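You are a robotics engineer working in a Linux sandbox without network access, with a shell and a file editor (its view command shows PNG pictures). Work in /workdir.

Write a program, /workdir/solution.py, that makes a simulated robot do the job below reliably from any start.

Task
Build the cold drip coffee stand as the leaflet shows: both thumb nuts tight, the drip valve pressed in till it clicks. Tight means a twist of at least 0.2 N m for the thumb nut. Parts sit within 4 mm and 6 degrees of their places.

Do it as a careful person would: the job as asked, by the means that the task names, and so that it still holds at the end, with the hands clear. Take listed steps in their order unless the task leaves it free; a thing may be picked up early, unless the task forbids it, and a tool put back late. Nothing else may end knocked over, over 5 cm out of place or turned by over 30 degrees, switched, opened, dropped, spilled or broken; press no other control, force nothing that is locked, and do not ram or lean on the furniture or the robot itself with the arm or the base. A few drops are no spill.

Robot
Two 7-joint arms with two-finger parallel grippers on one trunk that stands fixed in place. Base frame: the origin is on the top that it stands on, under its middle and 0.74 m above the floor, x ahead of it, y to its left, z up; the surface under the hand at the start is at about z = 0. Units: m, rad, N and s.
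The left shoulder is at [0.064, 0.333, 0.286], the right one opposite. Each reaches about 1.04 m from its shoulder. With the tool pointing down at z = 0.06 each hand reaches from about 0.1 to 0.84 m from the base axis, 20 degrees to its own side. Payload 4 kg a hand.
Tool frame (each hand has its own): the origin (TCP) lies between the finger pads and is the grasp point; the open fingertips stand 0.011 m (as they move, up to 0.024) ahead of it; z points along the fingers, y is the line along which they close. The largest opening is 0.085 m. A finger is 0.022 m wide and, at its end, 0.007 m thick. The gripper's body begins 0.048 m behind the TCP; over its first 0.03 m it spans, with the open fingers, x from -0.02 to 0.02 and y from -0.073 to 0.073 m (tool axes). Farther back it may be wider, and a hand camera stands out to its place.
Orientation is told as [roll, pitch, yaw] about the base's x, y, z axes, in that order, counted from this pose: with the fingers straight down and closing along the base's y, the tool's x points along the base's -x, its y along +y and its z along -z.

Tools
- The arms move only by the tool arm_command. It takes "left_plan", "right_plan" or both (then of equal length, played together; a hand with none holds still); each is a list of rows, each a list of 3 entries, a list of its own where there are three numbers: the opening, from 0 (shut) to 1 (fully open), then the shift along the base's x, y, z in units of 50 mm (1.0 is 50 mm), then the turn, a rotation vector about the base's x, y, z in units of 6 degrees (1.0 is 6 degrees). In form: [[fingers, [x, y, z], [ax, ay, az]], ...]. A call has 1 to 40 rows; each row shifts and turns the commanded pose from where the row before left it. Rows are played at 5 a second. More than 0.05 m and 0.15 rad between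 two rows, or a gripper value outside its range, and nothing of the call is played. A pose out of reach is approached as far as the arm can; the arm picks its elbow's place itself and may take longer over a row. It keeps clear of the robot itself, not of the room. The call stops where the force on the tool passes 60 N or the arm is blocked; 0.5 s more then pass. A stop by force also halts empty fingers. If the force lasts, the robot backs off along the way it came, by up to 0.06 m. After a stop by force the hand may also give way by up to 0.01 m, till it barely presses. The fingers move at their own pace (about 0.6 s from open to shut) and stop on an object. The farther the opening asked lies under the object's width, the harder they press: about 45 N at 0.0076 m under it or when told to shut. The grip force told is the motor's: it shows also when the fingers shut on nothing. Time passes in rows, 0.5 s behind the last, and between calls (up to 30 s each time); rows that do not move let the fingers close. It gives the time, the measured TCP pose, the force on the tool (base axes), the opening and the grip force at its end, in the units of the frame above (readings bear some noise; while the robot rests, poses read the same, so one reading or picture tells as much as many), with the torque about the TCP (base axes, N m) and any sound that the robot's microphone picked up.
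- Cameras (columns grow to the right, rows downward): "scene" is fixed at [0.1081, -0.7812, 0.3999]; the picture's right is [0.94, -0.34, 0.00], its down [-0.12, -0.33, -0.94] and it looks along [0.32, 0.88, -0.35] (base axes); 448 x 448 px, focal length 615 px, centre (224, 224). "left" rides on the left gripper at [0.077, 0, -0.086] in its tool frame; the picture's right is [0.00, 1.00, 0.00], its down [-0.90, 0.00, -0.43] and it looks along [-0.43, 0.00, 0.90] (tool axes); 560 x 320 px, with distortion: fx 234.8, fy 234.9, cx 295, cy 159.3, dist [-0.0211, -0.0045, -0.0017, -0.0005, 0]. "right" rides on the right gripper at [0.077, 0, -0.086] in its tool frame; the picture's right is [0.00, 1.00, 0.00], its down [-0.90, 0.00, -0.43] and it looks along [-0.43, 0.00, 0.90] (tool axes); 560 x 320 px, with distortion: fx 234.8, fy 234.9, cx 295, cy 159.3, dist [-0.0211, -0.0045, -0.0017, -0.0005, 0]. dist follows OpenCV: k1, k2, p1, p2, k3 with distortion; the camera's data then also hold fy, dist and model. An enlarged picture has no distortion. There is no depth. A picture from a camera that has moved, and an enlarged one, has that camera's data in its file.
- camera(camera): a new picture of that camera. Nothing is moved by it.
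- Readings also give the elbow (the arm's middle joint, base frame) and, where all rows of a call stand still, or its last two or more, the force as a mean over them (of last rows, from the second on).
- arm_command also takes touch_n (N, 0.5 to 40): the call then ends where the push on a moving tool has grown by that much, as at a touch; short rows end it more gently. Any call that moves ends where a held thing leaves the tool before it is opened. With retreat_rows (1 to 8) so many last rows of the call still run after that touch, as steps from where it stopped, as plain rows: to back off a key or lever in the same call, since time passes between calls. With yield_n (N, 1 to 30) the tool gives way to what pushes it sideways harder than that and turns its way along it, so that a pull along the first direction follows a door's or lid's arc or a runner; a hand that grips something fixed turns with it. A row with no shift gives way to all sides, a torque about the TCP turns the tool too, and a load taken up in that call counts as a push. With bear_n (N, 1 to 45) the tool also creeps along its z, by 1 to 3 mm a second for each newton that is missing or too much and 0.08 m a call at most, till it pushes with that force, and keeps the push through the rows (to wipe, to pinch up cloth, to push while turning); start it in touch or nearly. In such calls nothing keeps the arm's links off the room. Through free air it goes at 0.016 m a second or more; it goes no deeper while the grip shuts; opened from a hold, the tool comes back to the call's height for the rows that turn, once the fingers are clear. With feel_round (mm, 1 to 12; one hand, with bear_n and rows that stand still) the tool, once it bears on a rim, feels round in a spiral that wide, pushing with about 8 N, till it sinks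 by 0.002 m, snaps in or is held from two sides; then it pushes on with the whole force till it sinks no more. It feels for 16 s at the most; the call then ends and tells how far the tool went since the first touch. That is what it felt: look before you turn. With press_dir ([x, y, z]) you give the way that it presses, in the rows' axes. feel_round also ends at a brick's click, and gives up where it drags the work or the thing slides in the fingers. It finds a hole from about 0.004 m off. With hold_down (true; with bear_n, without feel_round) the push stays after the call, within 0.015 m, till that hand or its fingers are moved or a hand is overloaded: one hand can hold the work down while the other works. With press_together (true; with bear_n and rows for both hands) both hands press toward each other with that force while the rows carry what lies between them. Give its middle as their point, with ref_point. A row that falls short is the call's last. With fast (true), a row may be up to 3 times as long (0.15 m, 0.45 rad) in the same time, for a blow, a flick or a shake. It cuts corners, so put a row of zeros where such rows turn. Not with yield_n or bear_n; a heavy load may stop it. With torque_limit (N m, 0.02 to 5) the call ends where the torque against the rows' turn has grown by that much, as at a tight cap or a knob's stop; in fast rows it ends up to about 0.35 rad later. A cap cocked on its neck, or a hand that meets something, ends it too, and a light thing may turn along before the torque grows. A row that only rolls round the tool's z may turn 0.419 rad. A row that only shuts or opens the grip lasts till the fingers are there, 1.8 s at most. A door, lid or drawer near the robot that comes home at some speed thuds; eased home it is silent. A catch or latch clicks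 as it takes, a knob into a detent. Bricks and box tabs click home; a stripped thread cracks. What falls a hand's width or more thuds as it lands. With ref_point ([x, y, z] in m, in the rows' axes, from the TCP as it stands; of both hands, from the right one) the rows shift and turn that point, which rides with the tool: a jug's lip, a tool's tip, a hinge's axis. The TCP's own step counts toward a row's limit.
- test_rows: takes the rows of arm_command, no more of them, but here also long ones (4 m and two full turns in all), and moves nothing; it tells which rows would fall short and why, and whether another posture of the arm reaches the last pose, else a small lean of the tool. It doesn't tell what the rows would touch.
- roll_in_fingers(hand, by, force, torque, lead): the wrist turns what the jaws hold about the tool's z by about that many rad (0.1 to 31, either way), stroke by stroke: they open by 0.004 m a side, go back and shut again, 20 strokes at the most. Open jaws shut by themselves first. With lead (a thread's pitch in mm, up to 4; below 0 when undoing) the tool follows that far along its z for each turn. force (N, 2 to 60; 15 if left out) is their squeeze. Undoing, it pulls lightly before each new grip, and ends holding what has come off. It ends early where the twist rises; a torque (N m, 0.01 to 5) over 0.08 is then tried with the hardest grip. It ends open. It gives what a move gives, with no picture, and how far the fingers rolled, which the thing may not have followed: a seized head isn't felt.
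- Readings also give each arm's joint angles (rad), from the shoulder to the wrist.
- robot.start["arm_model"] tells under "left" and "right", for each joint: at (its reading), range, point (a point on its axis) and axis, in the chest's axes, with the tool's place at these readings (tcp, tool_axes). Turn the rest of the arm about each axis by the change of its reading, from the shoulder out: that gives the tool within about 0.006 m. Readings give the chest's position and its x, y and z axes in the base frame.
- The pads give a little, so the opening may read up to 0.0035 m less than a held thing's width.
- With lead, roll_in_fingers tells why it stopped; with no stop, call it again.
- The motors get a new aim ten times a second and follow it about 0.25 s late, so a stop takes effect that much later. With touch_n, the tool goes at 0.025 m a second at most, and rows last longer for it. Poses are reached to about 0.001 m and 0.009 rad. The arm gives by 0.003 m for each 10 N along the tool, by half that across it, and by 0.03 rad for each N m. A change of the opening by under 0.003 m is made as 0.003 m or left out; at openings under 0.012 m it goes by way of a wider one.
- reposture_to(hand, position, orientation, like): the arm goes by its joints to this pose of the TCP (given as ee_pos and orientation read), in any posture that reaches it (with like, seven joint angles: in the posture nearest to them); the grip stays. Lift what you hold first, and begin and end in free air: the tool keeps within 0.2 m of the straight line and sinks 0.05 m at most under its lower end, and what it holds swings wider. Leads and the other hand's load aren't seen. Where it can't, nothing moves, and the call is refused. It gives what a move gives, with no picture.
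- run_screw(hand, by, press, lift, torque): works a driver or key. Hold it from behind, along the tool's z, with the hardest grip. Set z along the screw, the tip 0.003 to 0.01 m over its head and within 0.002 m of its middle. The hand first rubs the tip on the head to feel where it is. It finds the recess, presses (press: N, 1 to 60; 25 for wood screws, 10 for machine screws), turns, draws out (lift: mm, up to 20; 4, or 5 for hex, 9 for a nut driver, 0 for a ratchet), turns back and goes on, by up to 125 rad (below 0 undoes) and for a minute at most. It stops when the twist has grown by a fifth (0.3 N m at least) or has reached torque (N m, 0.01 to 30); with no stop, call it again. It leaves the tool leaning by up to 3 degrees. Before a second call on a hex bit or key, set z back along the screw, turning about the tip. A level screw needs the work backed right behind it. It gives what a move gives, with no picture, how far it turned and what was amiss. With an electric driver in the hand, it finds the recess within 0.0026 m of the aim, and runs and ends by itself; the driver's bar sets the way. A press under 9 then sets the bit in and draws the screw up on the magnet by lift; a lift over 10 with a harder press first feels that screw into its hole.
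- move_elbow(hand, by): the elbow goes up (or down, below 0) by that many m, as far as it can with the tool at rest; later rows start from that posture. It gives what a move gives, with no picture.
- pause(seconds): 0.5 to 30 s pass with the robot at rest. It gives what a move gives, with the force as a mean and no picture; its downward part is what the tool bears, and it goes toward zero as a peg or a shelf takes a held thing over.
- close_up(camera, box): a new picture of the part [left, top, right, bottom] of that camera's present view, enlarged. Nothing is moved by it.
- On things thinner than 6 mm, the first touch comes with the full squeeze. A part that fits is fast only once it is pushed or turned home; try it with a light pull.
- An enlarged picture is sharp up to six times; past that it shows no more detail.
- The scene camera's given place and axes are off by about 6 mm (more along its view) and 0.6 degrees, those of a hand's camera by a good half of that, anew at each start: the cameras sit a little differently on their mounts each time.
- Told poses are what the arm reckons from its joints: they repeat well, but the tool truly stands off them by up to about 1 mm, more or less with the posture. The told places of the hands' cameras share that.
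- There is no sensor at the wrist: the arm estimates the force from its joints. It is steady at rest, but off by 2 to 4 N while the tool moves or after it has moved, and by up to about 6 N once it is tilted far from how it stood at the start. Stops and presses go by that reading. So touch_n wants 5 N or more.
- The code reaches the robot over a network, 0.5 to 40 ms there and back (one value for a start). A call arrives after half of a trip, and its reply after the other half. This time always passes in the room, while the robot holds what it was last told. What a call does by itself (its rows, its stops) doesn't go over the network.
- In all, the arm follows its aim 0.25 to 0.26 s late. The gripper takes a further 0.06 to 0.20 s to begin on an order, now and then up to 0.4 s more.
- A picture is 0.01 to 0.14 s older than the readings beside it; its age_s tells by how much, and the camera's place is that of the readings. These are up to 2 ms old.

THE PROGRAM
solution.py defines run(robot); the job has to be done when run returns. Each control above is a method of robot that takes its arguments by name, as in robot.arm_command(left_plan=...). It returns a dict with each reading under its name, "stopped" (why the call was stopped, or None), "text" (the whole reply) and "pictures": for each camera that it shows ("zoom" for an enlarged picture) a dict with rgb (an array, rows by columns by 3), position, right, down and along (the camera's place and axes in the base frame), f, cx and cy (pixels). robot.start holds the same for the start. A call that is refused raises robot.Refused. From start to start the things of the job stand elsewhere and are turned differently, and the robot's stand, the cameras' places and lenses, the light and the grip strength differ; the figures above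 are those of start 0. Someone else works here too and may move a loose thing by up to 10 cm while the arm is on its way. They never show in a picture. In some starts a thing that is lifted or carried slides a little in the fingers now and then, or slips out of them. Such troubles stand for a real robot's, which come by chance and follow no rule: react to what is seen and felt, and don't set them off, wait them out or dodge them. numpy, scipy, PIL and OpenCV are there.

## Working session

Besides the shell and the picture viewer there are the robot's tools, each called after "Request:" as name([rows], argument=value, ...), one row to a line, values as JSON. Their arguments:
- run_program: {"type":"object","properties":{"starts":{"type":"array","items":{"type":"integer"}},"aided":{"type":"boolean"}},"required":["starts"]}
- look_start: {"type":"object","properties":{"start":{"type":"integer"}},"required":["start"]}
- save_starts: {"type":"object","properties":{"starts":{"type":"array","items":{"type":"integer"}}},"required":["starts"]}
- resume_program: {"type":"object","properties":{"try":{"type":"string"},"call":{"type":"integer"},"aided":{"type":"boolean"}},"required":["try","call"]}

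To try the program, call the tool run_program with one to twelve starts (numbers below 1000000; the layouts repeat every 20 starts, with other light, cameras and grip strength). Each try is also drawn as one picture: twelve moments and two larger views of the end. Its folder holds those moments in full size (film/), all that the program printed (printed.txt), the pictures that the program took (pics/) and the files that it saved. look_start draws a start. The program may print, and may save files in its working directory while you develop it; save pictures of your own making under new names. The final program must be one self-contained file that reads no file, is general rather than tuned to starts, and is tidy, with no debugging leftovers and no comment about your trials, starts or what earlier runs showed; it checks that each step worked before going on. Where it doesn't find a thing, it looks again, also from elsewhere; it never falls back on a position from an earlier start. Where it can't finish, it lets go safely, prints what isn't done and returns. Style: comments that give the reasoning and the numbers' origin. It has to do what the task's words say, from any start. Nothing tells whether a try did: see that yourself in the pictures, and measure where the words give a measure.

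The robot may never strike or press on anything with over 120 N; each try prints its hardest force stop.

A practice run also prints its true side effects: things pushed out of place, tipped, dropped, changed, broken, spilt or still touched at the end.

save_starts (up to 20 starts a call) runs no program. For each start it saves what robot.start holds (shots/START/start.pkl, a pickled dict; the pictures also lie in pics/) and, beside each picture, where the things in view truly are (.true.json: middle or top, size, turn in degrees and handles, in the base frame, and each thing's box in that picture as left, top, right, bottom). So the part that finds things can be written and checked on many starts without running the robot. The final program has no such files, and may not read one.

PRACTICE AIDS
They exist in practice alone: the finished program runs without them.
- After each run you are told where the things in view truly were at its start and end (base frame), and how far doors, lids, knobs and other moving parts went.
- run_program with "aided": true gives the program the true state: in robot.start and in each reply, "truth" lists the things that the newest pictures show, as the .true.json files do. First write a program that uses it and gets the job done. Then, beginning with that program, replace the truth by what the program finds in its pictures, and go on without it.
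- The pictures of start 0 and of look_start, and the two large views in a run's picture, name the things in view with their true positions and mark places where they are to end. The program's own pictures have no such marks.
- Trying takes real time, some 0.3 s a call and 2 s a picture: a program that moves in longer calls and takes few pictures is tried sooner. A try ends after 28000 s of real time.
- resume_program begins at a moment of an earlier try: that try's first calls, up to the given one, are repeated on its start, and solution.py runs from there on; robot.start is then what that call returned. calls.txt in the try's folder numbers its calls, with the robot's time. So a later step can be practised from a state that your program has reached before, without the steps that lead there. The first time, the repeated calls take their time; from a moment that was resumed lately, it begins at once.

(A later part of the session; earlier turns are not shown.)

```bash
cd /workdir && cat src/h_job.py
```

```text
# ----------------------------------------------------------------------------
# Picking up and setting down
# ----------------------------------------------------------------------------

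TOUCH = 7.0         # N: well over the 2 to 4 N by which the force reading wanders
CREEP = 0.0075      # m/s: a stop comes 0.25 s late, that is 2 mm or 6 N at this speed
# The hand is not quite where it is told, nor quite so turned.
ARM_ERROR = np.diag([0.8 * MM, 0.8 * MM, 0.4 * MM, 0.1 * DEG, 0.1 * DEG, 0.3 * DEG])


def level(moved, pivot):
    """What of a motion lies in the table's plane."""
    return motion(np.r_[(apply(moved, pivot) - pivot)[:2], 0, 0, 0, yaw_of(moved)], pivot)


class Handler(Planner):
    move = None         # the move that is under way

    def locate(self, arm, things, usual, utmost, view=None, pivot=None):
        """How the things stand off their believed pose in a close picture."""
        view = view or arm.camera.look(np.vstack([t.skin() for t in things]), 12 * MM)
        pivot = things[0].middle() if pivot is None else pivot
        found = track([view], things, self.screens(*things), usual, utmost, pivot)
        note("locate", things[0].kind.name, found, view, things, self.screens(*things), arm, pivot)
        return found

    @staticmethod
    def lower(arm, by, speed=0.025):
        """Goes straight down; tells whether something was touched on the way."""
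        before = arm.aim
        reply = arm.line(shifted(arm.aim, -UP * by), speed=speed, touch_n=TOUCH, still=1)
        if reply["stopped"]:
            arm.aim = shifted(before, UP * (arm.pose[2, 3] - before[2, 3]))
        note("lower", by / MM, bool(reply["stopped"]), (arm.pose[:3, 3] - before[:3, 3]) / MM, arm.force)
        return bool(reply["stopped"])

    def descend(self, arm, height, speed=0.025):
        """Lowers the tool to this height, or until it bears. Tells if it does.

        The force is only estimated, so a touch counts when a second try gets no further.
        """
        for _ in range(4):
            before = arm.pose[2, 3]
            if not self.lower(arm, before - height, speed):
                return False
            if before - arm.pose[2, 3] < 1.2 * MM:
                break
            speed = CREEP
        return True

    def sink(self, arm, height, speed=0.025):
        """As descend, for the held part's underside."""
        return self.descend(arm, height + arm.pose[2, 3] - arm.load.pose[2, 3], speed)

    @staticmethod
    def lift(arm, height):
        reply = arm.line(shifted(arm.aim, UP * max(0, height - arm.aim[2, 3])), speed=0.1, still=1)
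        if reply["stopped"]:
            raise Trouble(f"the {arm.name} arm was stopped as it rose: {reply['stopped']}")

    def in_hand(self, arm, view=None):
        """Corrects the held part's pose by a close picture.

        It may have slid down, as far as the pads reach on it, and swung between them. One picture
        hardly tells how far off a thing is, so each fit starts from the hold as it was taken,
        and only a clear change counts as a new hold.
        """
        part, none, y = arm.load, np.zeros(3), arm.pose[:3, 1]
        part.pose = arm.pose @ inverse(arm.hold.grip)
        overlap = part.skin()[:, 2].max() - apply(arm.pose, Outline(arm.width).fingers)[:, 2].min()
        # In mm and degrees: up, ahead, aside; swung, and canted as it stood before the pads shut.
        ways = np.array([np.r_[way * MM, none] for way in (UP, np.cross(y, UP), y)]
                        + [np.r_[none, axis * DEG] for axis in (y, np.cross(y, part.pose[:3, 2]))])
        slide = np.clip(overlap / MM, 5, 28)
        for utmost in ((slide, 0.6, 0.4, 8, 0.25), (slide, 9, 0.4, 15, 0.25)):
            found = self.locate(arm, [part], ways * np.c_[[0.6, 0.5, 0.4, 0.25, 0.25]], ways * np.c_[list(utmost)],
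                                view, apply(arm.pose, (0, 0, 0.012)))
            if found.bears_out(part):
                change = np.linalg.norm(apply(found.moved, part.skin()) - part.skin(), axis=1).max()
                part.pose = found.moved @ part.pose
                if change > 2.5 * MM:
                    note("SLID", part.kind.name, change / MM)
                    arm.hold = dataclasses.replace(arm.hold, grip=inverse(part.pose) @ arm.pose)
                return
            view = None
        arm.lose_load()

    def sight(self, arm, part, usual, utmost):
        """Corrects a resting part's pose, and tells by how much. More than 5 mm calls for a new plan.

        Where other things hide it wholly from the hand's place, it is left to the fingers to feel.
        """
        found = self.locate(arm, [part], part.ways(usual), part.ways(utmost))
        shift = np.linalg.norm(apply(found.moved, part.middle()) - part.middle())
        if found.points and (shift > 5 * MM or not found.bears_out(part)):
            raise Trouble(f"the {part.kind.name} is not where it was")
        part.pose = found.moved @ part.pose
        return found.moved

    def reach(self, move):
        """Brings the hand, by sight, to its hold on the part."""
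        arm, part, stance = move.arm, move.part, move.pick
        self.move = move
        self.park(arm.other)
        self.travel(arm, stance.above, move.hold.opening)
        arm.settle(self.sight(arm, part, 1.5 * MM, 10 * MM) @ stance.above)
        if self.descend(arm, stance.pose[2, 3]):
            if arm.pose[2, 3] > stance.pose[2, 3] + 2.5 * MM:
                raise Trouble(f"the fingers met something on their way to the {part.kind.name}")
            self.lift(arm, arm.aim[2, 3] + 2 * MM)      # off what the part rests on
        if move.hold.width:
            self.sight(arm, part, 0.7 * MM, 5 * MM)

    def push(self, move):
        """Pushes slowly, so that a round part does not roll away, and looks where it has ended."""
        arm, part, shove = move.arm, move.part, (move.put.pose - move.pick.pose)[:3, 3]
        self.reach(move)
        before = part.middle()
        arm.line(shifted(arm.aim, shove), speed=0.015, touch_n=TOUCH, still=1)
        arm.line(shifted(arm.aim, -4 * MM * unit(shove)))
        part.pose = move.goal
        self.withdraw()
        self.review(part)
        if np.linalg.norm(part.middle() - before) < 8 * MM:
            self.stuck.append(unit(shove))

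    def pick(self, move):
        arm, hold, part = move.arm, move.hold, move.part
        self.reach(move)
        arm.grip(0.0)
        note("grip", arm.width / MM, arm.force)
        if abs(arm.width - hold.width) > 4 * MM:
            arm.grip(hold.opening)
            raise Trouble(f"the fingers did not shut on the {part.kind.name}")
        # The pads have drawn it to their middle, and square to them.
        y, (_, across, axis) = arm.pose[:3, 1], part.pose[:3, :3].T
        normal = unit(y - (y @ axis) * axis if part.kind.round else across * (y @ across))
        part.pose = motion(np.r_[0, 0, 0, np.cross(normal, y)], arm.pose[:3, 3]) @ part.pose
        part.pose = shifted(part.pose, y * (y @ (arm.pose[:3, 3] - part.pose[:3, 3])))
        arm.load, arm.hold = part, dataclasses.replace(hold, grip=inverse(part.pose) @ arm.pose)
        self.lift(arm, move.pick.above[2, 3])
        self.in_hand(arm)

    def carry(self, move):
        """Takes the part to above its goal; the hand gives way by as much as the part has slid."""
        arm, self.move = move.arm, move
        self.park(arm.other)
        hangs = apply(inverse(arm.hold.grip) - inverse(move.hold.grip), arm.load.kind.skin) @ move.put.above[2, :3]
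        self.travel(arm, shifted(move.put.above, -UP * min(0, hangs.min())))

    @staticmethod
    def bringing(arm, goal, height):
        """The tool's pose at which the held part is over the goal, as it is to rest there, but this high."""
        part = arm.load
        spin = yaw_of(inverse(goal) @ part.pose)
        if not part.kind.round:
            spin = np.pi * np.round(spin / np.pi)
        return shifted(goal, UP * (height - goal[2, 3])) @ frame(rot=rot_z(spin)) @ inverse(part.pose) @ arm.pose

    def let_go(self, move, goal):
        """Takes the push off, opens the hand and rises from the part."""
        arm = move.arm
        arm.load, move.part.pose = None, goal
        arm.line(shifted(arm.aim, UP * (arm.pose[2, 3] - arm.aim[2, 3])))
        arm.grip(move.hold.release)
        self.lift(arm, move.put.above[2, 3])

    def set_down(self, move):
        arm, part, goal = move.arm, move.part, move.goal
        self.carry(move)
        self.in_hand(arm)
        arm.settle(self.bringing(arm, goal, part.pose[2, 3]))
        if not self.sink(arm, goal[2, 3] + 4 * MM):
            self.sink(arm, goal[2, 3] - 12 * MM, CREEP)
        self.in_hand(arm)
        # The fingertips, or one end of a long part, may be the first to touch the table.
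        if np.vstack([part.skin(), apply(arm.pose, Outline(arm.width).fingers)])[:, 2].min() > 5 * MM:
            raise Trouble(f"the {part.kind.name} does not come to rest on the table")
        self.let_go(move, shifted(goal, -UP * apply(goal, part.kind.skin)[:, 2].min()))

    def withdraw(self):
        """After a trouble: takes the hand straight up, out of what it is at."""
        if not self.move:
            return
        arm, hold = self.move.arm, self.move.hold
        stance = min(self.move.pick, self.move.put, key=lambda s: np.linalg.norm((s.pose - arm.pose)[:2, 3]))
        if not arm.load and arm.opening == 0 and hold.width:
            arm.grip(0.0)
            if arm.width > hold.width / 2:
                stance = self.shed(self.move)
            arm.grip(hold.opening if stance is self.move.pick else hold.release)
        self.lift(arm, stance.above[2, 3])
        self.move = None

    def shed(self, move):
        """Sets down a part that has slipped and still hangs in the fingers, who knows how."""
        arm, part, stance = move.arm, move.part, move.pick
        if np.linalg.norm((stance.pose - arm.pose)[:2, 3]) > 0.02:
            arm.load, arm.hold = part, dataclasses.replace(move.hold, width=arm.width, final=False)
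            part.pose = arm.pose @ inverse(arm.hold.grip)
            aside = self.plan_aside(part)
            if not aside:
                raise Trouble(f"there is no room to set the {part.kind.name} down")
            # It hangs lower than it was held, by half its height at the most.
            part.pose = shifted(part.pose, -UP * part.kind.height / 2)
            self.lift(arm, arm.aim[2, 3] + part.kind.height / 2)
            self.travel(arm, shifted(aside.put.above, UP * part.kind.height / 2))
            arm.load, part.pose, stance = None, NOWHERE, aside.put
        self.descend(arm, stance.pose[2, 3])
        return stance


# ----------------------------------------------------------------------------
# Building the stand
# ----------------------------------------------------------------------------

ATTEMPTS = 8
PITCH = 1.25        # mm: the rods are M8
FIRM = 42.0         # N: more than any push fit needs, and under the 60 N at which the arm stops
# Where a part is tried, in mm from where the pictures have its place: ahead of the camera, which
# they tell least well, and aside. It has 1 to 2 mm of play.
TRIES = [(0, 0), (0, 0), (1.5, 0), (-1.5, 0), (0, 1.2), (0, -1.2), (3, 0), (-3, 0)]


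class Builder(Handler):
    doubt = False       # whether the stand has just been sought, for not showing from the hand's place

    def step_aside(self, arm, points):
        """Moves a little, if need be, so that the held part does not hide these points from the camera."""
        outline = Outline(arm.width, apply(inverse(arm.pose), arm.load.skin()))
        side = arm.pose[:3, 1]
        ahead = np.cross(side, UP)
        points = np.vstack([points + UP * 2 * MM, points + 5 * MM * ahead])
        options = []
        for x, y, z in itertools.product((0, 0.03, 0.06), (0, 0.055, -0.055), (0, 0.03)):
            shift = x * ahead + y * side + z * UP
            T = shifted(arm.aim, shift)
            if arm.slack(T) > 0.03 and arm.gap(T, outline, self.solids(arm.load)) > 12 * MM:
                hiding = Thing(arm.load.kind, shifted(arm.load.pose, shift)).solids()
                shown = arm.camera.foresee(T).shows(points, hiding).mean()
                options.append((shown - 2 * np.linalg.norm(shift), tuple(shift)))
        shift = np.array(max(options, default=(0, (0, 0, 0)))[1])
        if shift.any():
            arm.line(shifted(arm.aim, shift), still=1)

    def find_stand(self, arm, step):
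        """Checks that the stand is where it was, and corrects its pose by what shows of it."""
        tips = apply(self.base.pose, [(x * MM, 0, z * MM) for x in RODS for z in (LOWER, ROD_TOP)])
        points = np.vstack([tips, apply(self.goal(step), step.rims)])
        view, middle = arm.camera.look(points, 15 * MM), points.mean(0)
        found = self.locate(arm, self.stand(), ARM_ERROR, on_table(3 * MM, 1 * DEG), view, middle)
        self.doubt = not (found.bears_out(self.base) or self.doubt)
        if self.doubt:
            self.deck = self.top() + 12 * MM
            raise Trouble("the stand does not show where it was")
        if found.bears_out(self.base):
            self.move_stand(level(found.moved, middle))

    def find_mouth(self, arm, step, with_load=False):
        """Looks closely at where the part is to go in, and corrects that by it."""
        rims, host = apply(self.goal(step), step.rims), self.host(step)
        points = [rims + UP * 5 * MM, rims - UP * 22 * MM] + [arm.load.skin()] * with_load
        view, middle = arm.camera.look(np.vstack(points), 12 * MM), rims.mean(0)
        if with_load:
            self.in_hand(arm, view)
        # With the mouth hidden, too little shows to tell a large shift from a likeness of other edges.
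        shown = view.shows(rims + UP * 2 * MM, self.screens(host)).mean() > 0.25
        found = self.locate(arm, [host], ARM_ERROR, on_table((3 if shown else 0.5) * MM), view, middle)
        if found.bears_out(host) and found.points >= 25:
            for thing in self.stand() if host is self.base else [host]:
                thing.pose = level(found.moved, middle) @ thing.pose

    def insert(self, arm, step):
        """Brings the held part down through the mouth. Where it bears too early, it is raised and tried again."""
        part, side = arm.load, arm.pose[:3, 1]
        # It may have slid by a few mm that do not show. On the mouth's rim it would be much higher.
        slack, jams = min(0.6 * (step.mouth - step.bears), 6 * MM), 0
        for ahead, aside in TRIES:
            self.find_mouth(arm, step, with_load=True)
            goal = shifted(self.goal(step), (ahead * np.cross(UP, side) + aside * side) * MM)
            arm.settle(self.bringing(arm, goal, step.mouth + 4 * MM))
            note("shot", arm.camera.look(apply(self.goal(step), step.rims), 20 * MM), arm, self)
            inside = step.mouth - 6 * MM
            deep = inside > step.bears + 10 * MM
            if not (deep and (self.sink(arm, inside, CREEP) or self.sink(arm, step.bears + 4 * MM))):
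                self.sink(arm, step.bears - 6 * MM, CREEP)
            if abs(part.pose[2, 3] - step.bears) > 2 * MM:
                self.in_hand(arm)
            note("seat", (part.pose[2, 3] - step.bears) / MM, (part.pose[:2, 3] - goal[:2, 3]) / MM)
            if -3 * MM < part.pose[2, 3] - step.bears < slack:
                return
            note("RETRY", part.kind.name, (part.pose[2, 3] - step.bears) / MM)
            # If it sticks well past the mouth, it is cocked or the hand is in the way; no shift mends that.
            jams += part.pose[2, 3] < step.mouth - 12 * MM
            self.lift(arm, arm.pose[2, 3] + step.mouth + 15 * MM - part.pose[2, 3])
            if jams == 2:
                break
        arm.hold = dataclasses.replace(arm.hold, final=False)       # it is to be set down and taken anew
        raise Trouble(f"the {part.kind.name} does not go into its place")

    def put(self, move, step):
        arm, part = move.arm, move.part
        self.carry(move)
        self.in_hand(arm)
        self.find_stand(arm, step)
        height = max(part.pose[2, 3], self.top() + 0.02)
        self.lift(arm, arm.pose[2, 3] + height - part.pose[2, 3])
        if step.kind is not JUG:        # the recess is too far down to be seen better from aside
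            self.step_aside(arm, apply(self.goal(step), step.rims))
            self.find_mouth(arm, step)
        arm.settle(self.bringing(arm, self.goal(step), height))
        if height > step.mouth + 40 * MM and self.sink(arm, step.mouth + 20 * MM):
            raise Trouble(f"the {part.kind.name} met something on its way down")
        try:
            self.insert(arm, step)
        except Slip:
            # Once through the mouth, it can only come to rest in its place.
            if (arm.pose @ inverse(arm.hold.grip))[2, 3] > step.mouth - 2 * MM:
                raise
            note("SLIPPED IN", part.kind.name)
        self.let_go(move, self.goal(step))

    def inspect(self, step, part):
        """Looks from two sides, with the hand empty, whether the part is in its place."""
        before, part.pose = part.pose, self.goal(step)
        views, stand = self.look_round(part, *self.stand()), self.stand()
        found = track(views, stand, self.screens(*stand), ARM_ERROR, on_table(8 * MM, 3 * DEG), part.middle())
        note("inspect", "stand", found, views, stand, self.screens(*stand), None, part.middle())
        if found.bears_out(self.base):
            moved = level(found.moved, part.middle())
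            self.move_stand(moved)
            part.pose = moved @ part.pose
            shifts = np.eye(6)[:3]
            found = track(views, [part], self.screens(part), shifts * MM, shifts * 8 * MM, part.middle())
            note("inspect", part.kind.name, found, views, [part], self.screens(part), None, part.middle())
            if found.bears_out(part):
                part.pose = found.moved @ part.pose
                return
        part.pose = before
        raise Trouble(f"the {part.kind.name} does not show in its place")

    def place(self, step):
        """Gets a part to its place, by as many moves as that takes, and returns it."""
        for _ in range(ATTEMPTS):
            for part in self.loose:
                goal = self.goal(step)
                if (part.kind is step.kind and part not in [arm.load for arm in self.arms] and is_upright(part.pose)
                        and np.linalg.norm((part.pose - goal)[:3, 3]) < 3.5 * MM):
                    part.pose = shifted(goal, (part.pose - goal)[:3, 3] * [1, 1, 0])
                    self.loose.remove(part)
                    self.fitted.append(part)
                    return part
            move = self.next_move(step)
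            note("STEP", move.part.kind.name, move.final, move.arm.name, np.round(np.arctan2(move.hold.grip[0, 2], -move.hold.grip[2, 2]) / DEG), move.merit)
            if not move.hold.width:
                self.push(move)
                continue
            if not move.arm.load:
                self.pick(move)
            if not move.final:
                self.set_down(move)
                continue
            try:
                self.put(move, step)
            except Slip as slip:
                print(f"Looking whether it has fallen into its place, since {slip}.")
                self.withdraw()
            self.move = None
            self.inspect(step, move.part)
        raise Trouble(f"the {step.kind.name} does not stay in its place")

    def tighten(self, step, nut):
        """Runs the nut down its rod, and tightens it."""
        move = self.plan_work(nut, HOLDS[NUT][:1])
        arm, along = move.arm, np.array([[0, 0, 1.0, 0, 0, 0]])

        def roll(by, torque):
            # The light squeeze slips at about 0.2 N m, so the nut cannot be overrun; the torque
            # is then reached slowly, with the hardest grip.
            reply = arm.read(self.robot.roll_in_fingers(hand=arm.name, by=by, force=15, torque=torque,
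                                                        lead=PITCH * np.sign(by)))
            arm.aim, arm.opening = arm.pose, arm.width
            note("screw", by, torque, reply["stopped"], reply["fingers rolled"], reply["strokes"], arm.pose[:3, 3] / MM, arm.width / MM)
            return "torque" in str(reply["stopped"])

        self.reach(move)
        for _ in range(ATTEMPTS):
            arm.grip(move.hold.release)
            arm.settle(move.hold.tool(nut.pose, yaw_of(arm.pose @ inverse(move.hold.grip)) - yaw_of(nut.pose)))
            tight = roll(min(16, 4 + 2 * np.pi * abs(nut.pose[2, 3] - step.place[2, 3]) / (PITCH * MM)), 0.3)
            found = self.locate(arm, [nut], np.vstack([on_table(0.3 * MM), along * 3 * MM]),
                                np.vstack([on_table(1 * MM), along * 7 * MM]))
            if not found.bears_out(nut):
                raise Trouble("the thumb nut does not show on its rod")
            nut.pose = found.moved @ nut.pose
            note("nut", (nut.pose[2, 3] - step.place[2, 3]) / MM)
            if tight and nut.pose[2, 3] < step.place[2, 3] + 1.5 * MM:
                # The twist is read to about 0.1 N m, hence twice the 0.2 N m that count as tight.
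                roll(0.5, 0.4)
                self.withdraw()
                return
            if tight:
                note("BINDS")
                roll(-6.5, 0.4)     # it binds above the shelf: back by a turn, and anew
        raise Trouble("the thumb nut does not come tight")

    def clicked(self):
        return any(word in sound for arm in self.arms for sound in arm.sounds for word in ("snap", "click"))

    def press(self, valve):
        """Pushes the valve down with shut fingers till it clicks. The arm gives, so that 2 mm add some 6 N."""
        if self.clicked():
            return
        move = self.plan_work(valve, PRESSES)
        arm = move.arm
        self.reach(move)
        start, rest = arm.aim, arm.force
        for depth in np.arange(4, 36, 2) * MM:
            reply = arm.line(shifted(start, -UP * depth), speed=CREEP, still=2)
            note("press", depth / MM, (arm.pose[:3, 3] - start[:3, 3]) / MM, arm.force - rest, arm.sounds)
            if self.clicked() or reply["stopped"] or np.linalg.norm(arm.force - rest) > FIRM:
                break
        self.withdraw()
        if not self.clicked():
            raise Trouble("the drip valve does not click")

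    def persist(self, work, *args):
        """Does the work. After a trouble it takes the hand away, looks the table over and begins anew."""
        for attempt in range(ATTEMPTS):
            try:
                if attempt:
                    suspect = self.move and self.move.part
                    self.withdraw()
                    if self.leaflet:
                        self.review(suspect)
                return work(*args)
            except (Trouble, self.robot.Refused) as trouble:
                note("trouble", trouble)
                if attempt + 1 == ATTEMPTS:
                    raise
                if self.move and not isinstance(trouble, Slip):
                    self.snags[self.move.arm, self.move.hold] += 1
                print(f"Looking again, since {trouble}.")

    def do(self, step):
        self.snags.clear()
        self.stuck.clear()
        self.blanks.clear()
        for arm in self.arms:
            arm.sounds.clear()
        part = self.persist(self.place, step)
        if step.kind is NUT:
            self.persist(self.tighten, step, part)
        if step.kind is VALVE:
            self.persist(self.press, part)

    def leave(self):
        """Sets down what is still held, and takes both hands out of the way."""
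        with contextlib.suppress(Trouble):
            self.withdraw()
        for arm in self.arms:
            with contextlib.suppress(Trouble):
                move = arm.load and self.plan_aside(arm.load)
                if move:
                    self.set_down(move)
        for arm in self.arms:
            with contextlib.suppress(Trouble):
                self.park(arm)
```

```bash
cd /workdir && cat src/b_parts.py src/e_plan.py
```

```text
# ----------------------------------------------------------------------------
# The kit. Sizes are in mm, measured in enlarged pictures; z = 0 is a part's underside.
# ----------------------------------------------------------------------------

def ring(r, z, x=0):
    """An edge: rows of point and direction."""
    a = np.linspace(0, 2 * np.pi, int(np.clip(3 * r, 16, 64)), endpoint=False)
    c, s, o = np.cos(a), np.sin(a), np.zeros_like(a)
    return np.c_[(x + r * c) * MM, r * s * MM, o + z * MM, -s, c, o]


def line(a, b, step=3.0):
    a, b = np.array(a, float), np.array(b, float)
    count = int(np.clip(np.linalg.norm(b - a) / step, 3, 40))
    points = np.linspace(a, b, 2 * count + 1)[1::2] * MM
    return np.c_[points, np.tile(unit(b - a), (count, 1))]


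def rectangle(x, y, z, corner=3):
    """Four edges, without the rounded corners."""
    return ([line((corner - x, s * y, z), (x - corner, s * y, z)) for s in (1, -1)]
            + [line((s * x, corner - y, z), (s * x, y - corner, z)) for s in (1, -1)])


def outline(*profile):
    """The walls through these pairs of radius and height."""
    return [(*a, *b, 0) for a, b in zip(profile, profile[1:])]


# Colours against the table's, as ranges of log ratios: lightness, redness, yellowness.
BEIGE = (-0.6, 0.4), (-0.04, 0.04), (-0.05, 0.08)
WOOD = (-1.4, 0.0), (0.12, 0.32), (-0.14, 0.17)
BRASS = (-1.0, 0.5), (-0.22, -0.02), (0.22, 0.8)
ORANGE = (-1.2, -0.3), (-0.03, 0.28), (0.26, 0.75)
BLUE = (-1.0, 0.0), (-0.28, -0.06), (-0.5, -0.16)
BLACK = (-3.0, -0.6), (-0.05, 0.09), (-0.28, 0.06)
WHITE = (-0.15, 0.7), (-0.01, 0.06), (-0.2, -0.09)
STEEL = (-0.5, 0.6), (-0.01, 0.07), (-0.25, -0.1)
GLASS = (-0.45, 0.03), (-0.09, -0.04), (-0.14, 0.02)


class Kind:
    """A shape: solids to keep clear of, and sharp edges and round walls to find in pictures.

    A wall is (radius, z, radius, z, x of its axis); what shows of it is its outline.
    `slices` are the heights at which its cross-section is sought by its colour (`lying`, if given,
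    when it is on its side), `rest` is how high it stands over the table as the kit is laid out,
    and `pitches` are the angles at which it can come to rest by itself: 0 is upright, 180 upside down.
    A thing of glass has `through`: edges that show only to an eye within 20 degrees of its axis.
    """

    def __init__(self, name, solids, edges, walls, colour, slices, lying=None, rest=0, pitches=(0,),
                 is_round=True, through=()):
        self.name, self.solids, self.edges, self.walls = name, solids, edges, walls
        self.slices, self.lying = np.array(slices) * MM, np.array(lying or slices) * MM
        self.colour, self.rest = colour, rest * MM
        self.round, self.through, self.clear = is_round, through, bool(through)
        self.height = max(s.high[2] for s in solids)
        self.skin = np.vstack([s.skin() for s in solids])
        self.reach = np.linalg.norm(self.skin - UP * self.height / 2, axis=1).max()
        self.postures = [self.posture(rot_y(pitch * DEG)) for pitch in pitches]

    def posture(self, R):
        """The pose in which it rests on z = 0 when so turned, with its middle over the origin."""
        return frame(-R[:, 2] * [1, 1, 0] * self.height / 2 - UP * (self.skin @ R[2]).min(), R)

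    def contour(self, eye):
        """All edges as they would show from this eye (in the shape's own frame)."""
        edges = list(self.edges)
        if unit(eye - UP * self.height / 2)[2] > np.cos(20 * DEG):
            edges += self.through
        for r0, z0, r1, z1, x in self.walls:
            east, north, height = eye / MM - [x, 0, 0]
            r = r0 + (r1 - r0) * (height - z0) / (z1 - z0)
            if abs(r) < 0.8 * np.hypot(east, north):
                for side in (1, -1):
                    a = np.arctan2(north, east) + side * np.arccos(r / np.hypot(east, north))
                    c, s = np.cos(a), np.sin(a)
                    edges.append(line((x + r0 * c, r0 * s, z0), (x + r1 * c, r1 * s, z1)))
        return edges


RODS, ROD_TOP = (70, -70), 264
PLATE_TOP, RECESS_FLOOR = 22, 16
FOOT, FLOOR = 16, 20        # cup and tank: the foot that hangs in a shelf's hole, and the floor inside

BASE = Kind("base",
            [box(-95, 95, -55, 55, 0, PLATE_TOP - 0.6)]
            + [cylinder(3.9, PLATE_TOP, ROD_TOP - 1.5, x) for x in RODS]
            + [cylinder(2.9, ROD_TOP - 1.5, ROD_TOP, x) for x in RODS],
            [*rectangle(94.8, 55, PLATE_TOP - 0.6), ring(31.05, PLATE_TOP)]
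            + [ring(r, ROD_TOP - z, x) for x in RODS for r, z in ((2.9, 0), (4, 1.5), (3.9, 17))],
            [(r, z0, r, z1, x) for x in RODS for r, z0, z1 in ((3.85, PLATE_TOP, 246), (4, 247, 262))],
            WOOD, [17], is_round=False)


def sleeve(name, length):
    return Kind(name, [cylinder(9.5, 0, length)], [ring(r, z) for r in (5.25, 9.5) for z in (0, length)],
                [(9.5, 0, 9.5, length, 0)], BLACK, [10, length / 2, length - 3], rest=10, pitches=(0, 90))


def beaker(name, height, colour):
    return Kind(name,
                [cylinder(19.5, 0, FOOT), cylinder(27.4, FOOT, FLOOR), cylinder(27.4, FLOOR, height, bore=24.4)],
                [ring(19.5, 0), ring(27.4, FOOT), ring(27.4, height), ring(24.4, height)],
                [(19.5, 0, 19.5, FOOT, 0), (27.4, FOOT, 27.4, height, 0)],
                colour, [FLOOR + 2, height - 5], pitches=(0, 90, 180))


def lid(name, hole, colour):
    return Kind(name, [cylinder(23.5, 0, 7), cylinder(27.5, 7, 15, bore=hole)],
                [ring(hole, 0), ring(23.5, 2), ring(27.5, 7), ring(27.5, 15), ring(hole + 3, 15)],
                [(27.5, 7, 27.5, 15, 0)], colour, [13], pitches=(0, 90, 180))


LONG, SHORT = sleeve("long sleeve", 120), sleeve("short sleeve", 85)
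CUP, TANK = beaker("grounds cup", 68, ORANGE), beaker("water tank", 101, BLUE)
CUP_LID, TANK_LID = lid("cup lid", 8, BLACK), lid("tank lid", 5, WHITE)
SHELF = Kind("shelf", [box(-88, 88, -28, 28, 0, 10, bore=21)],
             [*rectangle(88, 28, 10), *rectangle(88, 28, 0), ring(21.5, 10)]
             + [ring(5.5, 10, x) for x in RODS], [], WOOD, [9], rest=12, is_round=False)
JUG = Kind("jug",
           [cylinder(29, 0, 60), cylinder(25.5, 60, 70), cylinder(22.5, 70, 86), cylinder(24, 86, 92, bore=21)],
           [ring(28, 1.3), ring(25.8, 4.4), ring(24, 92), ring(21.3, 92)],
           outline((28.8, 2), (28.8, 60), (22.1, 77.7), (24, 92))
           + outline((25.9, 5), (25.9, 60), (18.8, 78.2), (21.3, 92)),
           GLASS, [10, 50], pitches=(0, 90), through=[ring(28.8, 60), ring(18.8, 78.2)])
# On its side, the filter's disc mirrors the table, and only its knob has the colour of steel.
FILTER = Kind("filter", [cylinder(22.7, 0, 2), cylinder(2, 2, 33.5), cylinder(5.9, 33.5, 44), cylinder(5, 44, 45)],
              [ring(22.6, 1.2), ring(21, 2), ring(5.9, 33.5), ring(5, 45)],
              [(2, 3, 2, 33, 0), (5.9, 33.5, 5.9, 44, 0)], STEEL, [1], lying=[39], pitches=(0, 111.8))
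NUT = Kind("thumb nut", [cylinder(8, 0, 5), cylinder(13.5, 5, 14, bore=4)],
           [ring(4.4, 0), ring(8, 0), ring(13.45, 5), ring(13.45, 14), ring(4.4, 14)],
           [(8, 0, 8, 5, 0), (13.45, 5, 13.45, 14, 0)], BRASS, [11], pitches=(0, 90, 180))
VALVE = Kind("drip valve", [cylinder(4, 0, 108), cylinder(11, 108, 122)],
             [ring(3.9, 1), ring(10.9, 108.2), ring(10.9, 121.6)], [(4, 10, 4, 108, 0), (10.9, 108.2, 10.9, 121.6, 0)],
             BRASS, [45, 80, 115], rest=5, pitches=(86.3,))
# What sleeves, shelves and valve rest on as the kit is laid out.
PEG_BOARD = [box(-100, 100, -26, 26, 0, 10)] + [cylinder(4.2, 10, 30, x) for x in (-75, -25, 25, 75)]
RACK = [box(-74, 74, 39, 51, 0, 12), box(-74, 74, -51, -39, 0, 12), box(-6, 6, -39, 39, 0, 5)]
BLOCK = Kind("valve's block", [box(-30, 30, -30, 30, 0, 30, bore=5)],
             [*rectangle(29.5, 29.5, 30), *rectangle(30, 30, 0)], [], BEIGE, [], is_round=False)
# The leaflet is an A3 board that leans back (toward +y) against a stay.
LEAFLET = Kind("leaflet", [bar((0, 3, 0), (0, 143, 262), 210, 3), box(-210, 210, 0, 193, 0, 2)],
               [line((-210, 0, 2), (210, 0, 2))]
               + [line((x, 0, 2), (x, 140, 264)) for x in (210, -210)], [], WHITE, [1], is_round=False)


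class Thing:
    def __init__(self, kind, pose):
        self.kind, self.pose = kind, pose

    def solids(self):
        return [s.moved(self.pose) for s in self.kind.solids]

    def skin(self):
        return apply(self.pose, self.kind.skin)

    def middle(self):
        return apply(self.pose, UP * self.kind.height / 2)

    def ways(self, shift, rise=0.0):
        """Twists about its middle that move it by `shift` over the table, and by `rise` off it."""
        none, (x, y, z) = np.zeros(3), self.pose[:3, :3].T
        lying = is_lying(self.pose)
        twists = [np.r_[shift, 0, 0, none], np.r_[0, shift, 0, none], np.r_[UP * rise, none]]
        if lying or not self.kind.round:
            twists.append(np.r_[none, UP * shift / self.kind.reach])
        for axis in [unit(np.cross(UP, z))] if lying else [x, y]:
            twists.append(np.r_[none, axis * 2 * rise / self.kind.reach])
        return np.array([twist for twist in twists if twist.any()])


def solids_of(things):
    return [s for thing in things for s in thing.solids()]


# ----------------------------------------------------------------------------
# Choosing how to hold a part
# ----------------------------------------------------------------------------

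DECK = 0.14         # nothing that stands loose on the table is higher


@dataclasses.dataclass(eq=False)
class Hold:
    """The tool's pose in a part's frame, and the openings with which the fingers come, hold and leave.

    A hold that is not `final` only serves to move the part on the table.
    """

    grip: np.ndarray
    opening: float
    width: float
    release: float
    final: bool

    def tool(self, pose, spin):
        return pose @ frame(rot=rot_z(spin)) @ self.grip


def holds(width, height, depth, tilts, asides=(0,), spare=20, loose=10, final=True):
    """Holds at these tilts, in mm and degrees.

    The pads meet the part `width` apart, at `height` on its axis (or aside of that, toward where
    the hand leans), `depth` behind the fingertips. They come `spare` wider and leave `loose` wider.
    """
    found = []
    for tilt, aside in itertools.product(tilts, asides):
        T = tool_pose((-aside * np.copysign(MM, tilt), 0, height * MM), 0, tilt * DEG)
        T = shifted(T, (depth * MM - fingertip(width * MM)) * T[:3, 2])
        found.append(Hold(T, (width + spare) * MM, width * MM, (width + loose) * MM, final))
    return found


def sleeve_holds(length, tilts):
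    """Near the top; a lying sleeve also elsewhere. On that the fingertips' corners leave the pads little depth."""
    found = holds(19, length - 16, 14, tilts)
    for depth, tilt in ((3, 60), (4.5, 72), (0.5, 45), (1.5, 60), (6, 90)):
        found += holds(19, length - 16, depth, (tilt, -tilt), final=False)
    for share in (0.5, 0.3, 0.7):
        found += holds(19, share * length, 6, (90, -90), spare=12, final=False)
    return found


def beaker_holds(height, depth):
    return (holds(55, height, depth, (0, 15, -15, 30, -30, 45, -45))
            + holds(55, height, 11, (60, -60, -70, 90, -90), final=False)
            + holds(55, 32, 11, (135, -135, 180), final=False))


# In the order of preference. A long sleeve is held aslant, so that the rod passes the palm; the tips
# stay above what a lid's flange or the valve's head comes to bear on. The steepest holds are for
# parts that lie on their side, and those past 90 degrees for parts that are upside down.
HOLDS = {
    LONG: sleeve_holds(120, (45, 55, 38, -65, -75)),
    SHORT: sleeve_holds(85, (45, 35, 55, 20, -65)),
    JUG: (holds(58, 45, 9, (0, 20, -20, 35, -35, 50, -50), spare=16, loose=7)
          + holds(58, 45, 11, (-62, 90, -90), spare=16, loose=7, final=False)),
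    SHELF: (holds(56, 6, 4.5, (0, 10, -10, 20, -20, 30, -30), (0, 20, -20), spare=14)
            + holds(56, 6, 4.5, (0,), (45, -45, 70, -70), spare=14, final=False)
            + holds(56, 6, 0.5, (20, -20), (0, 45, -45, 70, -70), spare=14, final=False)
            + holds(56, 6, -2.5, (35, -35), (0, 45, -45, 70, -70), spare=14, final=False)),
    CUP: beaker_holds(55, 10),
    FILTER: (holds(12, 40, 4, (0,), loose=3.5) + holds(12, 39, 6, (25, -25, 40, -40), final=False)
             + holds(12, 31.4, 1.5, (-70, -77), final=False) + holds(12, 31.4, 0, (-70, -63), final=False)
             + holds(12, 38, 3, (112, -112, 92, -92), final=False)),
    CUP_LID: (holds(55, 11.5, 3, (0, 15, -15, 28, -28)) + holds(55, 11.5, 1, (42, -42), final=False)
              + holds(55, 11, 6, (90, -90), final=False) + holds(55, 5.7, 0, (135, -135), (-7.8,), final=False)
              + holds(55, 11, 2, (180,), final=False)),
    NUT: (holds(27, 10, 6, (0,)) + holds(27, 10.5, 2.5, (20, -20, 30, -30, 40, -40), final=False)
          + holds(27, 9.5, 6, (90, -90), final=False) + holds(27, 4.8, 0, (135, -135), (-4.4,), final=False)
          + holds(27, 9.5, 2.5, (180,), final=False)),
    TANK: beaker_holds(86, 11),
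    VALVE: (holds(22, 115, 6, (20, -20)) + holds(22, 116.5, 5, (35, -35)) + holds(22, 115, 6, (0,))
            + holds(22, 117.5, 3, (50, -50)) + holds(22, 117.5, 4.5, (65, -65)) + holds(22, 117.5, 1.5, (50, -50))
            + holds(22, 112, 6, (86, -86), final=False)),
}
HOLDS[TANK_LID] = HOLDS[CUP_LID]
# Shut fingers with their lowest edge, which is 11 mm off their middle, 3 mm over the middle of the valve's head.
PRESSES = [hold for tilt in (15, -15, 30, -30, 45, -45)
           for hold in holds(0, 125 + 11 * abs(np.sin(tilt * DEG)), 0, (tilt,), (-11 * np.cos(tilt * DEG),), 0, 0)]


class Stance:
    """A pose of the tool at a part, the pose straight above from which it comes, and how roomy it is."""

    def __init__(self, pose, above, merit):
        self.pose, self.above, self.merit = pose, above, merit


def is_workable(T):
    """Whether the jaws close about level, with the fingers pointing downward."""
    return abs(T[2, 1]) < 0.3 and T[2, 2] < -0.2


def clearance(arm, T, outline, fingers, part, solids):
    """Least gap of the hand from the solids. The fingers may be at the part, and just above what it stands on."""
    tips = apply(T, fingers)
    lowest = tips[:, 2].min()
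    if lowest < 1 * MM:
        return 0.0
    beside = [s for s in solids if s.high[2] > lowest - 0.3 * MM
              and np.linalg.norm(s.pose[:2, 3] - part.pose[:2, 3]) > 3 * MM]
    gap = gap_between(tips, beside)
    gap = gap_between(apply(T, outline.body), solids, gap)
    # The hand is true to the part that it holds, so that 4 mm from it are as good as 12 from others.
    gap = min(gap, 3 * gap_between(apply(T, outline.body), part.solids()))
    return arm.link_gap(T, solids, arm.gap(T, outline, [], gap)) if gap > 0 else gap


def best_stance(arm, hold, part, solids, lift, opening, better_than):
    """The heading with most room, if the hand comes down on the part by `lift` or more. Merit 1 is ample."""
    outline = Outline(opening)
    fingers = np.vstack([outline.fingers, Outline(hold.width).fingers])
    loaded = Outline(hold.width, apply(inverse(hold.grip), part.kind.skin))
    options = []
    for spin in np.arange(0, 360, 10 if part.kind.round else 180) * DEG:
        T = hold.tool(part.pose, spin)
        if not is_workable(T):
            continue
        rise = max(lift, DECK + 5 * MM - apply(T, outline.points)[:, 2].min())
        way = [shifted(T, UP * z) for z in np.linspace(0, rise, int(rise / 0.05) + 2)]
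        slack = min(arm.slack(way[k]) for k in (0, len(way) // 2, -1))
        options.append((slack, way))
    best = None
    for slack, way in sorted(options, key=lambda option: -option[0]):
        merit = min(1.0, slack / 0.2)
        for T in way:
            if merit > better_than:
                merit = min(merit, clearance(arm, T, outline, fingers, part, solids) / (12 * MM))
        if merit > better_than and arm.route(arm.home, way[-1], loaded, solids, DECK):
            best, better_than = Stance(way[0], way[-1], merit), merit
    return best


def fingers_behind(part, direction, height):
    """Poses of the shut hand, with the tips at this height, from which they meet the part where it is highest."""
    fingers, skin = Outline(0).fingers, part.skin()
    crest = skin[skin[:, 2] > skin[:, 2].max() - 1 * MM].mean(0)
    for tilt, heading, aside in itertools.product((0, 20, 40), range(0, 360, 30), (0, 4.5, -4.5, 9, -9)):
        T = tool_pose(crest + aside * MM * np.cross(UP, direction),
                      np.arctan2(direction[1], direction[0]) + heading * DEG, tilt * DEG)
        T = shifted(T, -fingertip(0) * T[:3, 2] - (2 * part.kind.reach + 0.03) * direction)
        T = shifted(T, UP * (height - apply(T, fingers)[:, 2].min()))
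        for _ in range(12):
            T = shifted(T, (gap_between(apply(T, fingers), part.solids()) - 4 * MM) * direction)
        if gap_between(apply(T, fingers) + 10 * MM * direction, part.solids()) < -0.5 * MM:
            yield T


def push_stances(arm, T, shove, part, solids, better_than):
    """The stances at both ends of a push that begins at this pose, or None if it has not more merit."""
    outline = Outline(0)
    rise = UP * (DECK + 5 * MM - apply(T, outline.points)[:, 2].min())
    way = [(k * shove, 0) for k in np.linspace(0, 1, int(np.linalg.norm(shove) / 0.01) + 2)]
    way += [(end * shove, k * rise) for end in (0, 1) for k in (0.3, 0.6, 1)]
    merit = 1.0
    for along, up in way:
        pose, pushed = shifted(T, along + up), Thing(part.kind, shifted(part.pose, along))
        merit = min(merit, arm.slack(pose) / 0.2)
        if merit > better_than:
            merit = min(merit, clearance(arm, pose, outline, outline.fingers, pushed, solids) / (12 * MM))
        if merit <= better_than:
            return None
    if arm.route(arm.home, shifted(T, rise), outline, solids, DECK):
        return [Stance(shifted(T, along), shifted(T, along + rise), merit) for along in (0, shove)]
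    return None
```

```bash
cd /workdir && cat src/g_steps.py
```

```text
# ----------------------------------------------------------------------------
# The leaflet's steps, and which hand does them how
# ----------------------------------------------------------------------------

class Step:
    """A part's place, in mm: `x` along the base and its underside at `z`.

    It goes into, or over, a rim of this radius that a part of the kind `into` has at the height
    `mouth`. It comes to bear `proud` above its place, if it is to be screwed or pressed home.
    """

    def __init__(self, kind, x, z, into, mouth, radius, proud=0):
        self.kind, self.into, self.mouth = kind, into, mouth * MM
        self.place, self.bears = frame((x * MM, 0, z * MM)), (z + proud) * MM
        self.rims = np.vstack([ring(radius, mouth - z, at)[:, :3] for at in (RODS if kind is SHELF else [0])])


LOWER = PLATE_TOP + 120 + 10        # the shelves' upper faces: sleeve and shelf on what is below
UPPER = LOWER + 85 + 10
CUP_TOP, TANK_TOP = LOWER - FOOT + 68, UPPER - FOOT + 101

STEPS = [*(Step(LONG, x, PLATE_TOP, BASE, ROD_TOP, 4) for x in RODS),
         Step(JUG, 0, RECESS_FLOOR, BASE, PLATE_TOP, 31),
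         Step(SHELF, 0, LOWER - 10, BASE, ROD_TOP, 4),
         Step(CUP, 0, LOWER - FOOT, SHELF, LOWER, 21.5),
         Step(FILTER, 0, LOWER - FOOT + FLOOR, CUP, CUP_TOP, 25),
         Step(CUP_LID, 0, CUP_TOP - 7, CUP, CUP_TOP, 25),
         *(Step(SHORT, x, LOWER, BASE, ROD_TOP, 4) for x in RODS),
         Step(SHELF, 0, UPPER - 10, BASE, ROD_TOP, 4),
         *(Step(NUT, x, UPPER, BASE, ROD_TOP, 4, proud=6.2) for x in RODS),
         Step(TANK, 0, UPPER - FOOT, SHELF, UPPER, 21.5),
         Step(TANK_LID, 0, TANK_TOP - 7, TANK, TANK_TOP, 25),
         Step(VALVE, 0, UPPER - FOOT + 4, TANK_LID, TANK_TOP + 8, 8, proud=1.4)]
AMPLE = 0.75            # a merit beyond which more room is not worth seeking
MIDDLE = (0.38, 0.03)   # where both arms reach best


class Move:
    """One hand taking one part from one stance to another; a final move ends on the stand."""

    def __init__(self, arm, hold, part, goal, pick, put, final):
        self.arm, self.hold, self.part, self.goal = arm, hold, part, goal
        self.pick, self.put, self.final = pick, put, final
        self.merit = min(pick.merit, put.merit)


class Planner(Bench):
    def __init__(self, robot):
        super().__init__(robot)
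        self.snags = collections.Counter()      # for each hand and hold: how often it has failed in this step
        self.stuck = []                         # the directions in which a push has not moved its part

    def host(self, step):
        return [t for t in self.stand() if t.kind is step.into][-1]

    def goal(self, step):
        """Where the part is to bear. What it goes into has play of its own."""
        goal = self.base.pose @ step.place
        goal[2, 3] = step.bears
        if step.into is not BASE:
            goal[:2, 3] = self.host(step).pose[:2, 3]
        return goal

    @staticmethod
    @contextlib.contextmanager
    def parked(arm):
        """Lets the arm count as parked while the other's moves are planned."""
        kept = arm.pose, arm.elbow
        arm.pose, arm.elbow = arm.home, arm.chain.forward(arm.chain.angles(arm.home))[1]
        yield
        arm.pose, arm.elbow = kept

    def over_base(self, thing):
        return self.base.solids()[0].distance(thing.middle() * [1, 1, 0]) < 1 * MM

    def headroom(self, thing):
        """How far a thing has to rise to be free: over the top of the stand, or off its holder.

        The valve goes higher, or the hole in its block shows just where its tip is sought.
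        """
        if self.over_base(thing):
            return self.top() + 0.025 - thing.skin()[:, 2].min()
        return 0.09 if thing.kind is VALVE else 0.04

    def hands_for(self, thing, hold):
        """The nearer hand first, but none that has failed twice with this hold."""
        return sorted((arm for arm in self.arms if self.snags[arm, hold] < 2),
                      key=lambda arm: -arm.side * (thing.pose[1, 3] - 0.03))

    def plan(self, parts, goals, final, least=0.1, without=()):
        """The roomiest way to bring one of the parts to one of the goals; the first with enough room will do."""
        kind, best = parts[0].kind, None
        carriers = [arm for arm in self.arms if arm.load in parts]
        for hold in [arm.hold for arm in carriers] or HOLDS[kind]:
            ends = [Thing(kind, goal) for goal in goals if (hold.final or not final)
                    and any(is_workable(hold.tool(goal, spin)) for spin in (0, np.pi))]
            for part in parts if ends else []:
                solids = self.solids(part, *without)
                for arm in carriers or self.hands_for(part, hold):
                    with self.parked(arm.other):
                        pick = (Stance(arm.aim, arm.aim, 1.0) if carriers
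                                else best_stance(arm, hold, part, solids, self.headroom(part), hold.opening, least))
                        for end in ends if pick else []:
                            put = best_stance(arm, hold, end, solids, self.headroom(end), hold.release, least)
                            if put:
                                best = Move(arm, hold, part, end.pose, pick, put, final)
                                least = best.merit
                                if least >= min(AMPLE, pick.merit):
                                    break
            if least >= AMPLE:
                break
        return best

    def plan_work(self, part, choices):
        """The roomiest way to bring a hand to one of these holds on a part that stays where it is."""
        best, least = None, 0.1
        for hold, arm in ((hold, arm) for hold in choices for arm in self.hands_for(part, hold)):
            with self.parked(arm.other):
                stance = least < AMPLE and best_stance(arm, hold, part, self.solids(part), 0.035, hold.opening, least)
            if stance:
                best, least = Move(arm, hold, part, part.pose, stance, stance, True), stance.merit
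        if not best:
            raise Trouble(f"no hand finds room at the {part.kind.name}")
        return best

    def free_spots(self, part, posture):
        """Poses at up to 8 spots on the table with room round them, those that both arms reach best first."""
        points = np.mgrid[0.2:0.6:0.02, -0.5:0.58:0.02, 0.005:0.006].reshape(3, -1).T
        room = np.min([np.minimum(s.filled().distance(points), s.filled().distance(points + UP * 0.06))
                       for s in self.solids(part) + self.room], axis=0)
        room -= np.linalg.norm(apply(posture, part.kind.skin)[:, :2], axis=1).max()
        merit = np.minimum(room, 0.06) - 0.15 * np.linalg.norm(points[:, :2] - MIDDLE, axis=1)
        merit[(room < 0.02) | (np.linalg.norm(points - part.middle() * [1, 1, 0], axis=1) < 0.05)] = -np.inf
        yaws = (0, 90, 180, 270) if is_lying(posture) else (0,) if part.kind.round else (0, 90, 45, 135)
        found = []
        while merit.max() > -np.inf and len(found) < 8 * len(yaws):
            point = points[merit.argmax()]
            merit[np.linalg.norm(points - point, axis=1) < 0.09] = -np.inf
            found += [standing(*point[:2], 0, yaw * DEG) @ posture for yaw in yaws]
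        return found

    def plan_aside(self, part):
        """A move to any free spot: upright if a hold allows it, else on its side, else upside down.

        A part that has shifted in the fingers may have to be let go from higher up, for their tips' sake.
        """
        rises = (0, 8 * MM, 16 * MM) if part in [arm.load for arm in self.arms] else (0,)
        moves = (self.plan([part], self.free_spots(part, shifted(posture, UP * rise)), False)
                 for rise in rises for posture in part.kind.postures)
        return next(filter(None, moves), None)

    def plan_toward(self, parts, goals, final):
        """A move to one of the goals or, where that has little room, to a spot from which it has more."""
        best = self.plan(parts, goals, final)
        if best and best.merit >= 0.25:
            return best
        least = max(0.1, 1.5 * best.merit if best else 0)
        for part in parts:
            spots = self.free_spots(part, part.kind.postures[:2][0 if final else -1])       # upright, or on its side
            for spot in spots if self.plan([part], spots, False, least) else ():
                onward = self.plan([Thing(part.kind, spot)], goals, final, least, [part])
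                move = onward and self.plan([part], [spot], False, least)
                if move:
                    best, least = move, min(move.merit, onward.merit)
                    if least >= 0.5:
                        return best
        return best

    def plan_righting(self, part):
        """A move that stands a fallen part up, or lays it where that can be done, or at least elsewhere."""
        choices = [part.pose]
        if part.kind in (LONG, SHORT):      # a sleeve is the same from either end
            choices.append(part.pose @ frame(UP * part.kind.height, rot_y(np.pi)))
        spots = self.free_spots(part, part.kind.postures[0])
        for planner, part.pose in itertools.product((self.plan, self.plan_toward), choices):
            move = planner([part], spots, False)
            if move and (move.merit >= 0.25 or planner != self.plan):
                return move
        return self.plan_aside(part)

    def shoves(self, part):
        """For each direction the shift that gains a part most room, if it gains any; the best first."""
        skin, fixed = part.skin(), self.solids(part) + self.room + [arm.foot() for arm in self.arms]
        skin = skin[skin[:, 2] > skin[:, 2].min() + 2 * MM]     # what it rests on is not in its way
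        found = []
        for angle in np.arange(0, 360, 5) * DEG:
            shifts = np.outer(np.arange(0, 0.3, 0.005), rot_z(angle)[:, 0])     # far enough to pass the leaflet
            room = np.array([gap_between(skin + shift, fixed, 0.035) for shift in shifts])
            worth = (room - 0.03 * np.linalg.norm(shifts, axis=1)
                     - 0.08 * np.linalg.norm((part.middle() + shifts)[:, :2] - MIDDLE, axis=1))
            # It may scrape along what it touches, which the pictures have up to 3 mm inside it.
            worth[np.minimum.accumulate(room) < -3 * MM] = -1
            if worth.max() > worth[0] + 5 * MM:
                found.append((worth.max(), shifts[worth.argmax()]))
        return [shift for _, shift in sorted(found, key=lambda option: -option[0])]

    def plan_push(self, part):
        """A move in which shut fingers push a part out from where no hold has room."""
        solids, skin, best, least = self.solids(part), part.skin(), None, 0.15
        floor, top = skin[:, 2].min(), skin[:, 2].max()
        on_holder = part.kind.rest and is_upright(part.pose) and floor > 3 * MM
        if on_holder or floor > 0.035:      # from higher up than the base or a holder it would fall
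            return None
        # The tips pass just over what it rests on, or over something low that it lies against.
        levels = sorted({floor} | {s.high[2] for s in solids if floor < s.high[2] < top - 6.5 * MM
                                   and gap_between(skin, [s]) < 0.02})
        for shove in self.shoves(part):
            if any(unit(shove) @ tried > 0.9 for tried in self.stuck):
                continue
            for T in itertools.chain(*(fingers_behind(part, unit(shove), z + 2.5 * MM) for z in levels)):
                for arm in self.arms:
                    with self.parked(arm.other):
                        stances = push_stances(arm, T, shove, part, solids, least)
                    if stances:
                        best = Move(arm, Hold(inverse(part.pose) @ T, 0, 0, 0, False), part,
                                    shifted(part.pose, shove), *stances, False)
                        least = best.merit
            if least > 0.3:
                break
        return best

    def parts_for(self, step):
        """The loose parts to choose from. One that has fallen on the base goes first, or it would be built in."""
        parts = [t for t in self.loose if t.kind is step.kind]
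        return [t for t in parts if self.over_base(t)] or parts

    def lead(self, step):
        """The move that does the step, or else one that brings its part nearer to that.

        A fallen part is first stood up, since only then is its pose known well enough to fit it.
        The valve cannot stand, but has a funnel to guide it.
        """
        held = [arm.load for arm in self.arms if arm.load]
        parts = held or self.parts_for(step)
        ready = [t for t in parts if t.kind is step.kind and (held or is_upright(t.pose) or t.kind is VALVE)]
        move = ready and self.plan_toward(ready, [self.goal(step)], True)
        if held:
            return move or self.plan_aside(held[0])
        return move or next(filter(None, (self.plan_righting(t) for t in parts if t not in ready)), None)

    def make_way(self, step):
        """A move that takes away a part which keeps the hands from doing the step."""
        places = np.array([self.goal(step)[:2, 3]] + [t.middle()[:2] for t in self.parts_for(step)])
        distance = {t: np.linalg.norm(places - t.middle()[:2], axis=1).min()
                    for t in self.loose if t.kind is not step.kind}
        near = sorted((t for t in distance if distance[t] < 0.2), key=distance.get)[:4]
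        loose = self.loose
        for count in range(1, len(near) + 1):
            self.loose = [t for t in loose if t not in near[:count]]
            helps, self.loose = self.lead(step), loose
            if helps:
                return next(filter(None, map(self.plan_aside, near[count - 1::-1])), None)
        return None

    def next_move(self, step):
        """The next move for this step. A part is pushed only if no hold has room, or a tight one has failed."""
        move, hands_free = self.lead(step), not any(arm.load for arm in self.arms)
        if hands_free and not move:
            pushes = (self.plan_push(t) for t in self.parts_for(step) if not self.plan_aside(t))
            move = self.make_way(step) or next(filter(None, pushes), None)
        elif hands_free and move.pick.merit < 0.3 and self.snags:
            move = self.plan_push(move.part) or move
        if not move:
            raise Trouble(f"no hand finds room to fit the {step.kind.name}")
        return move
```

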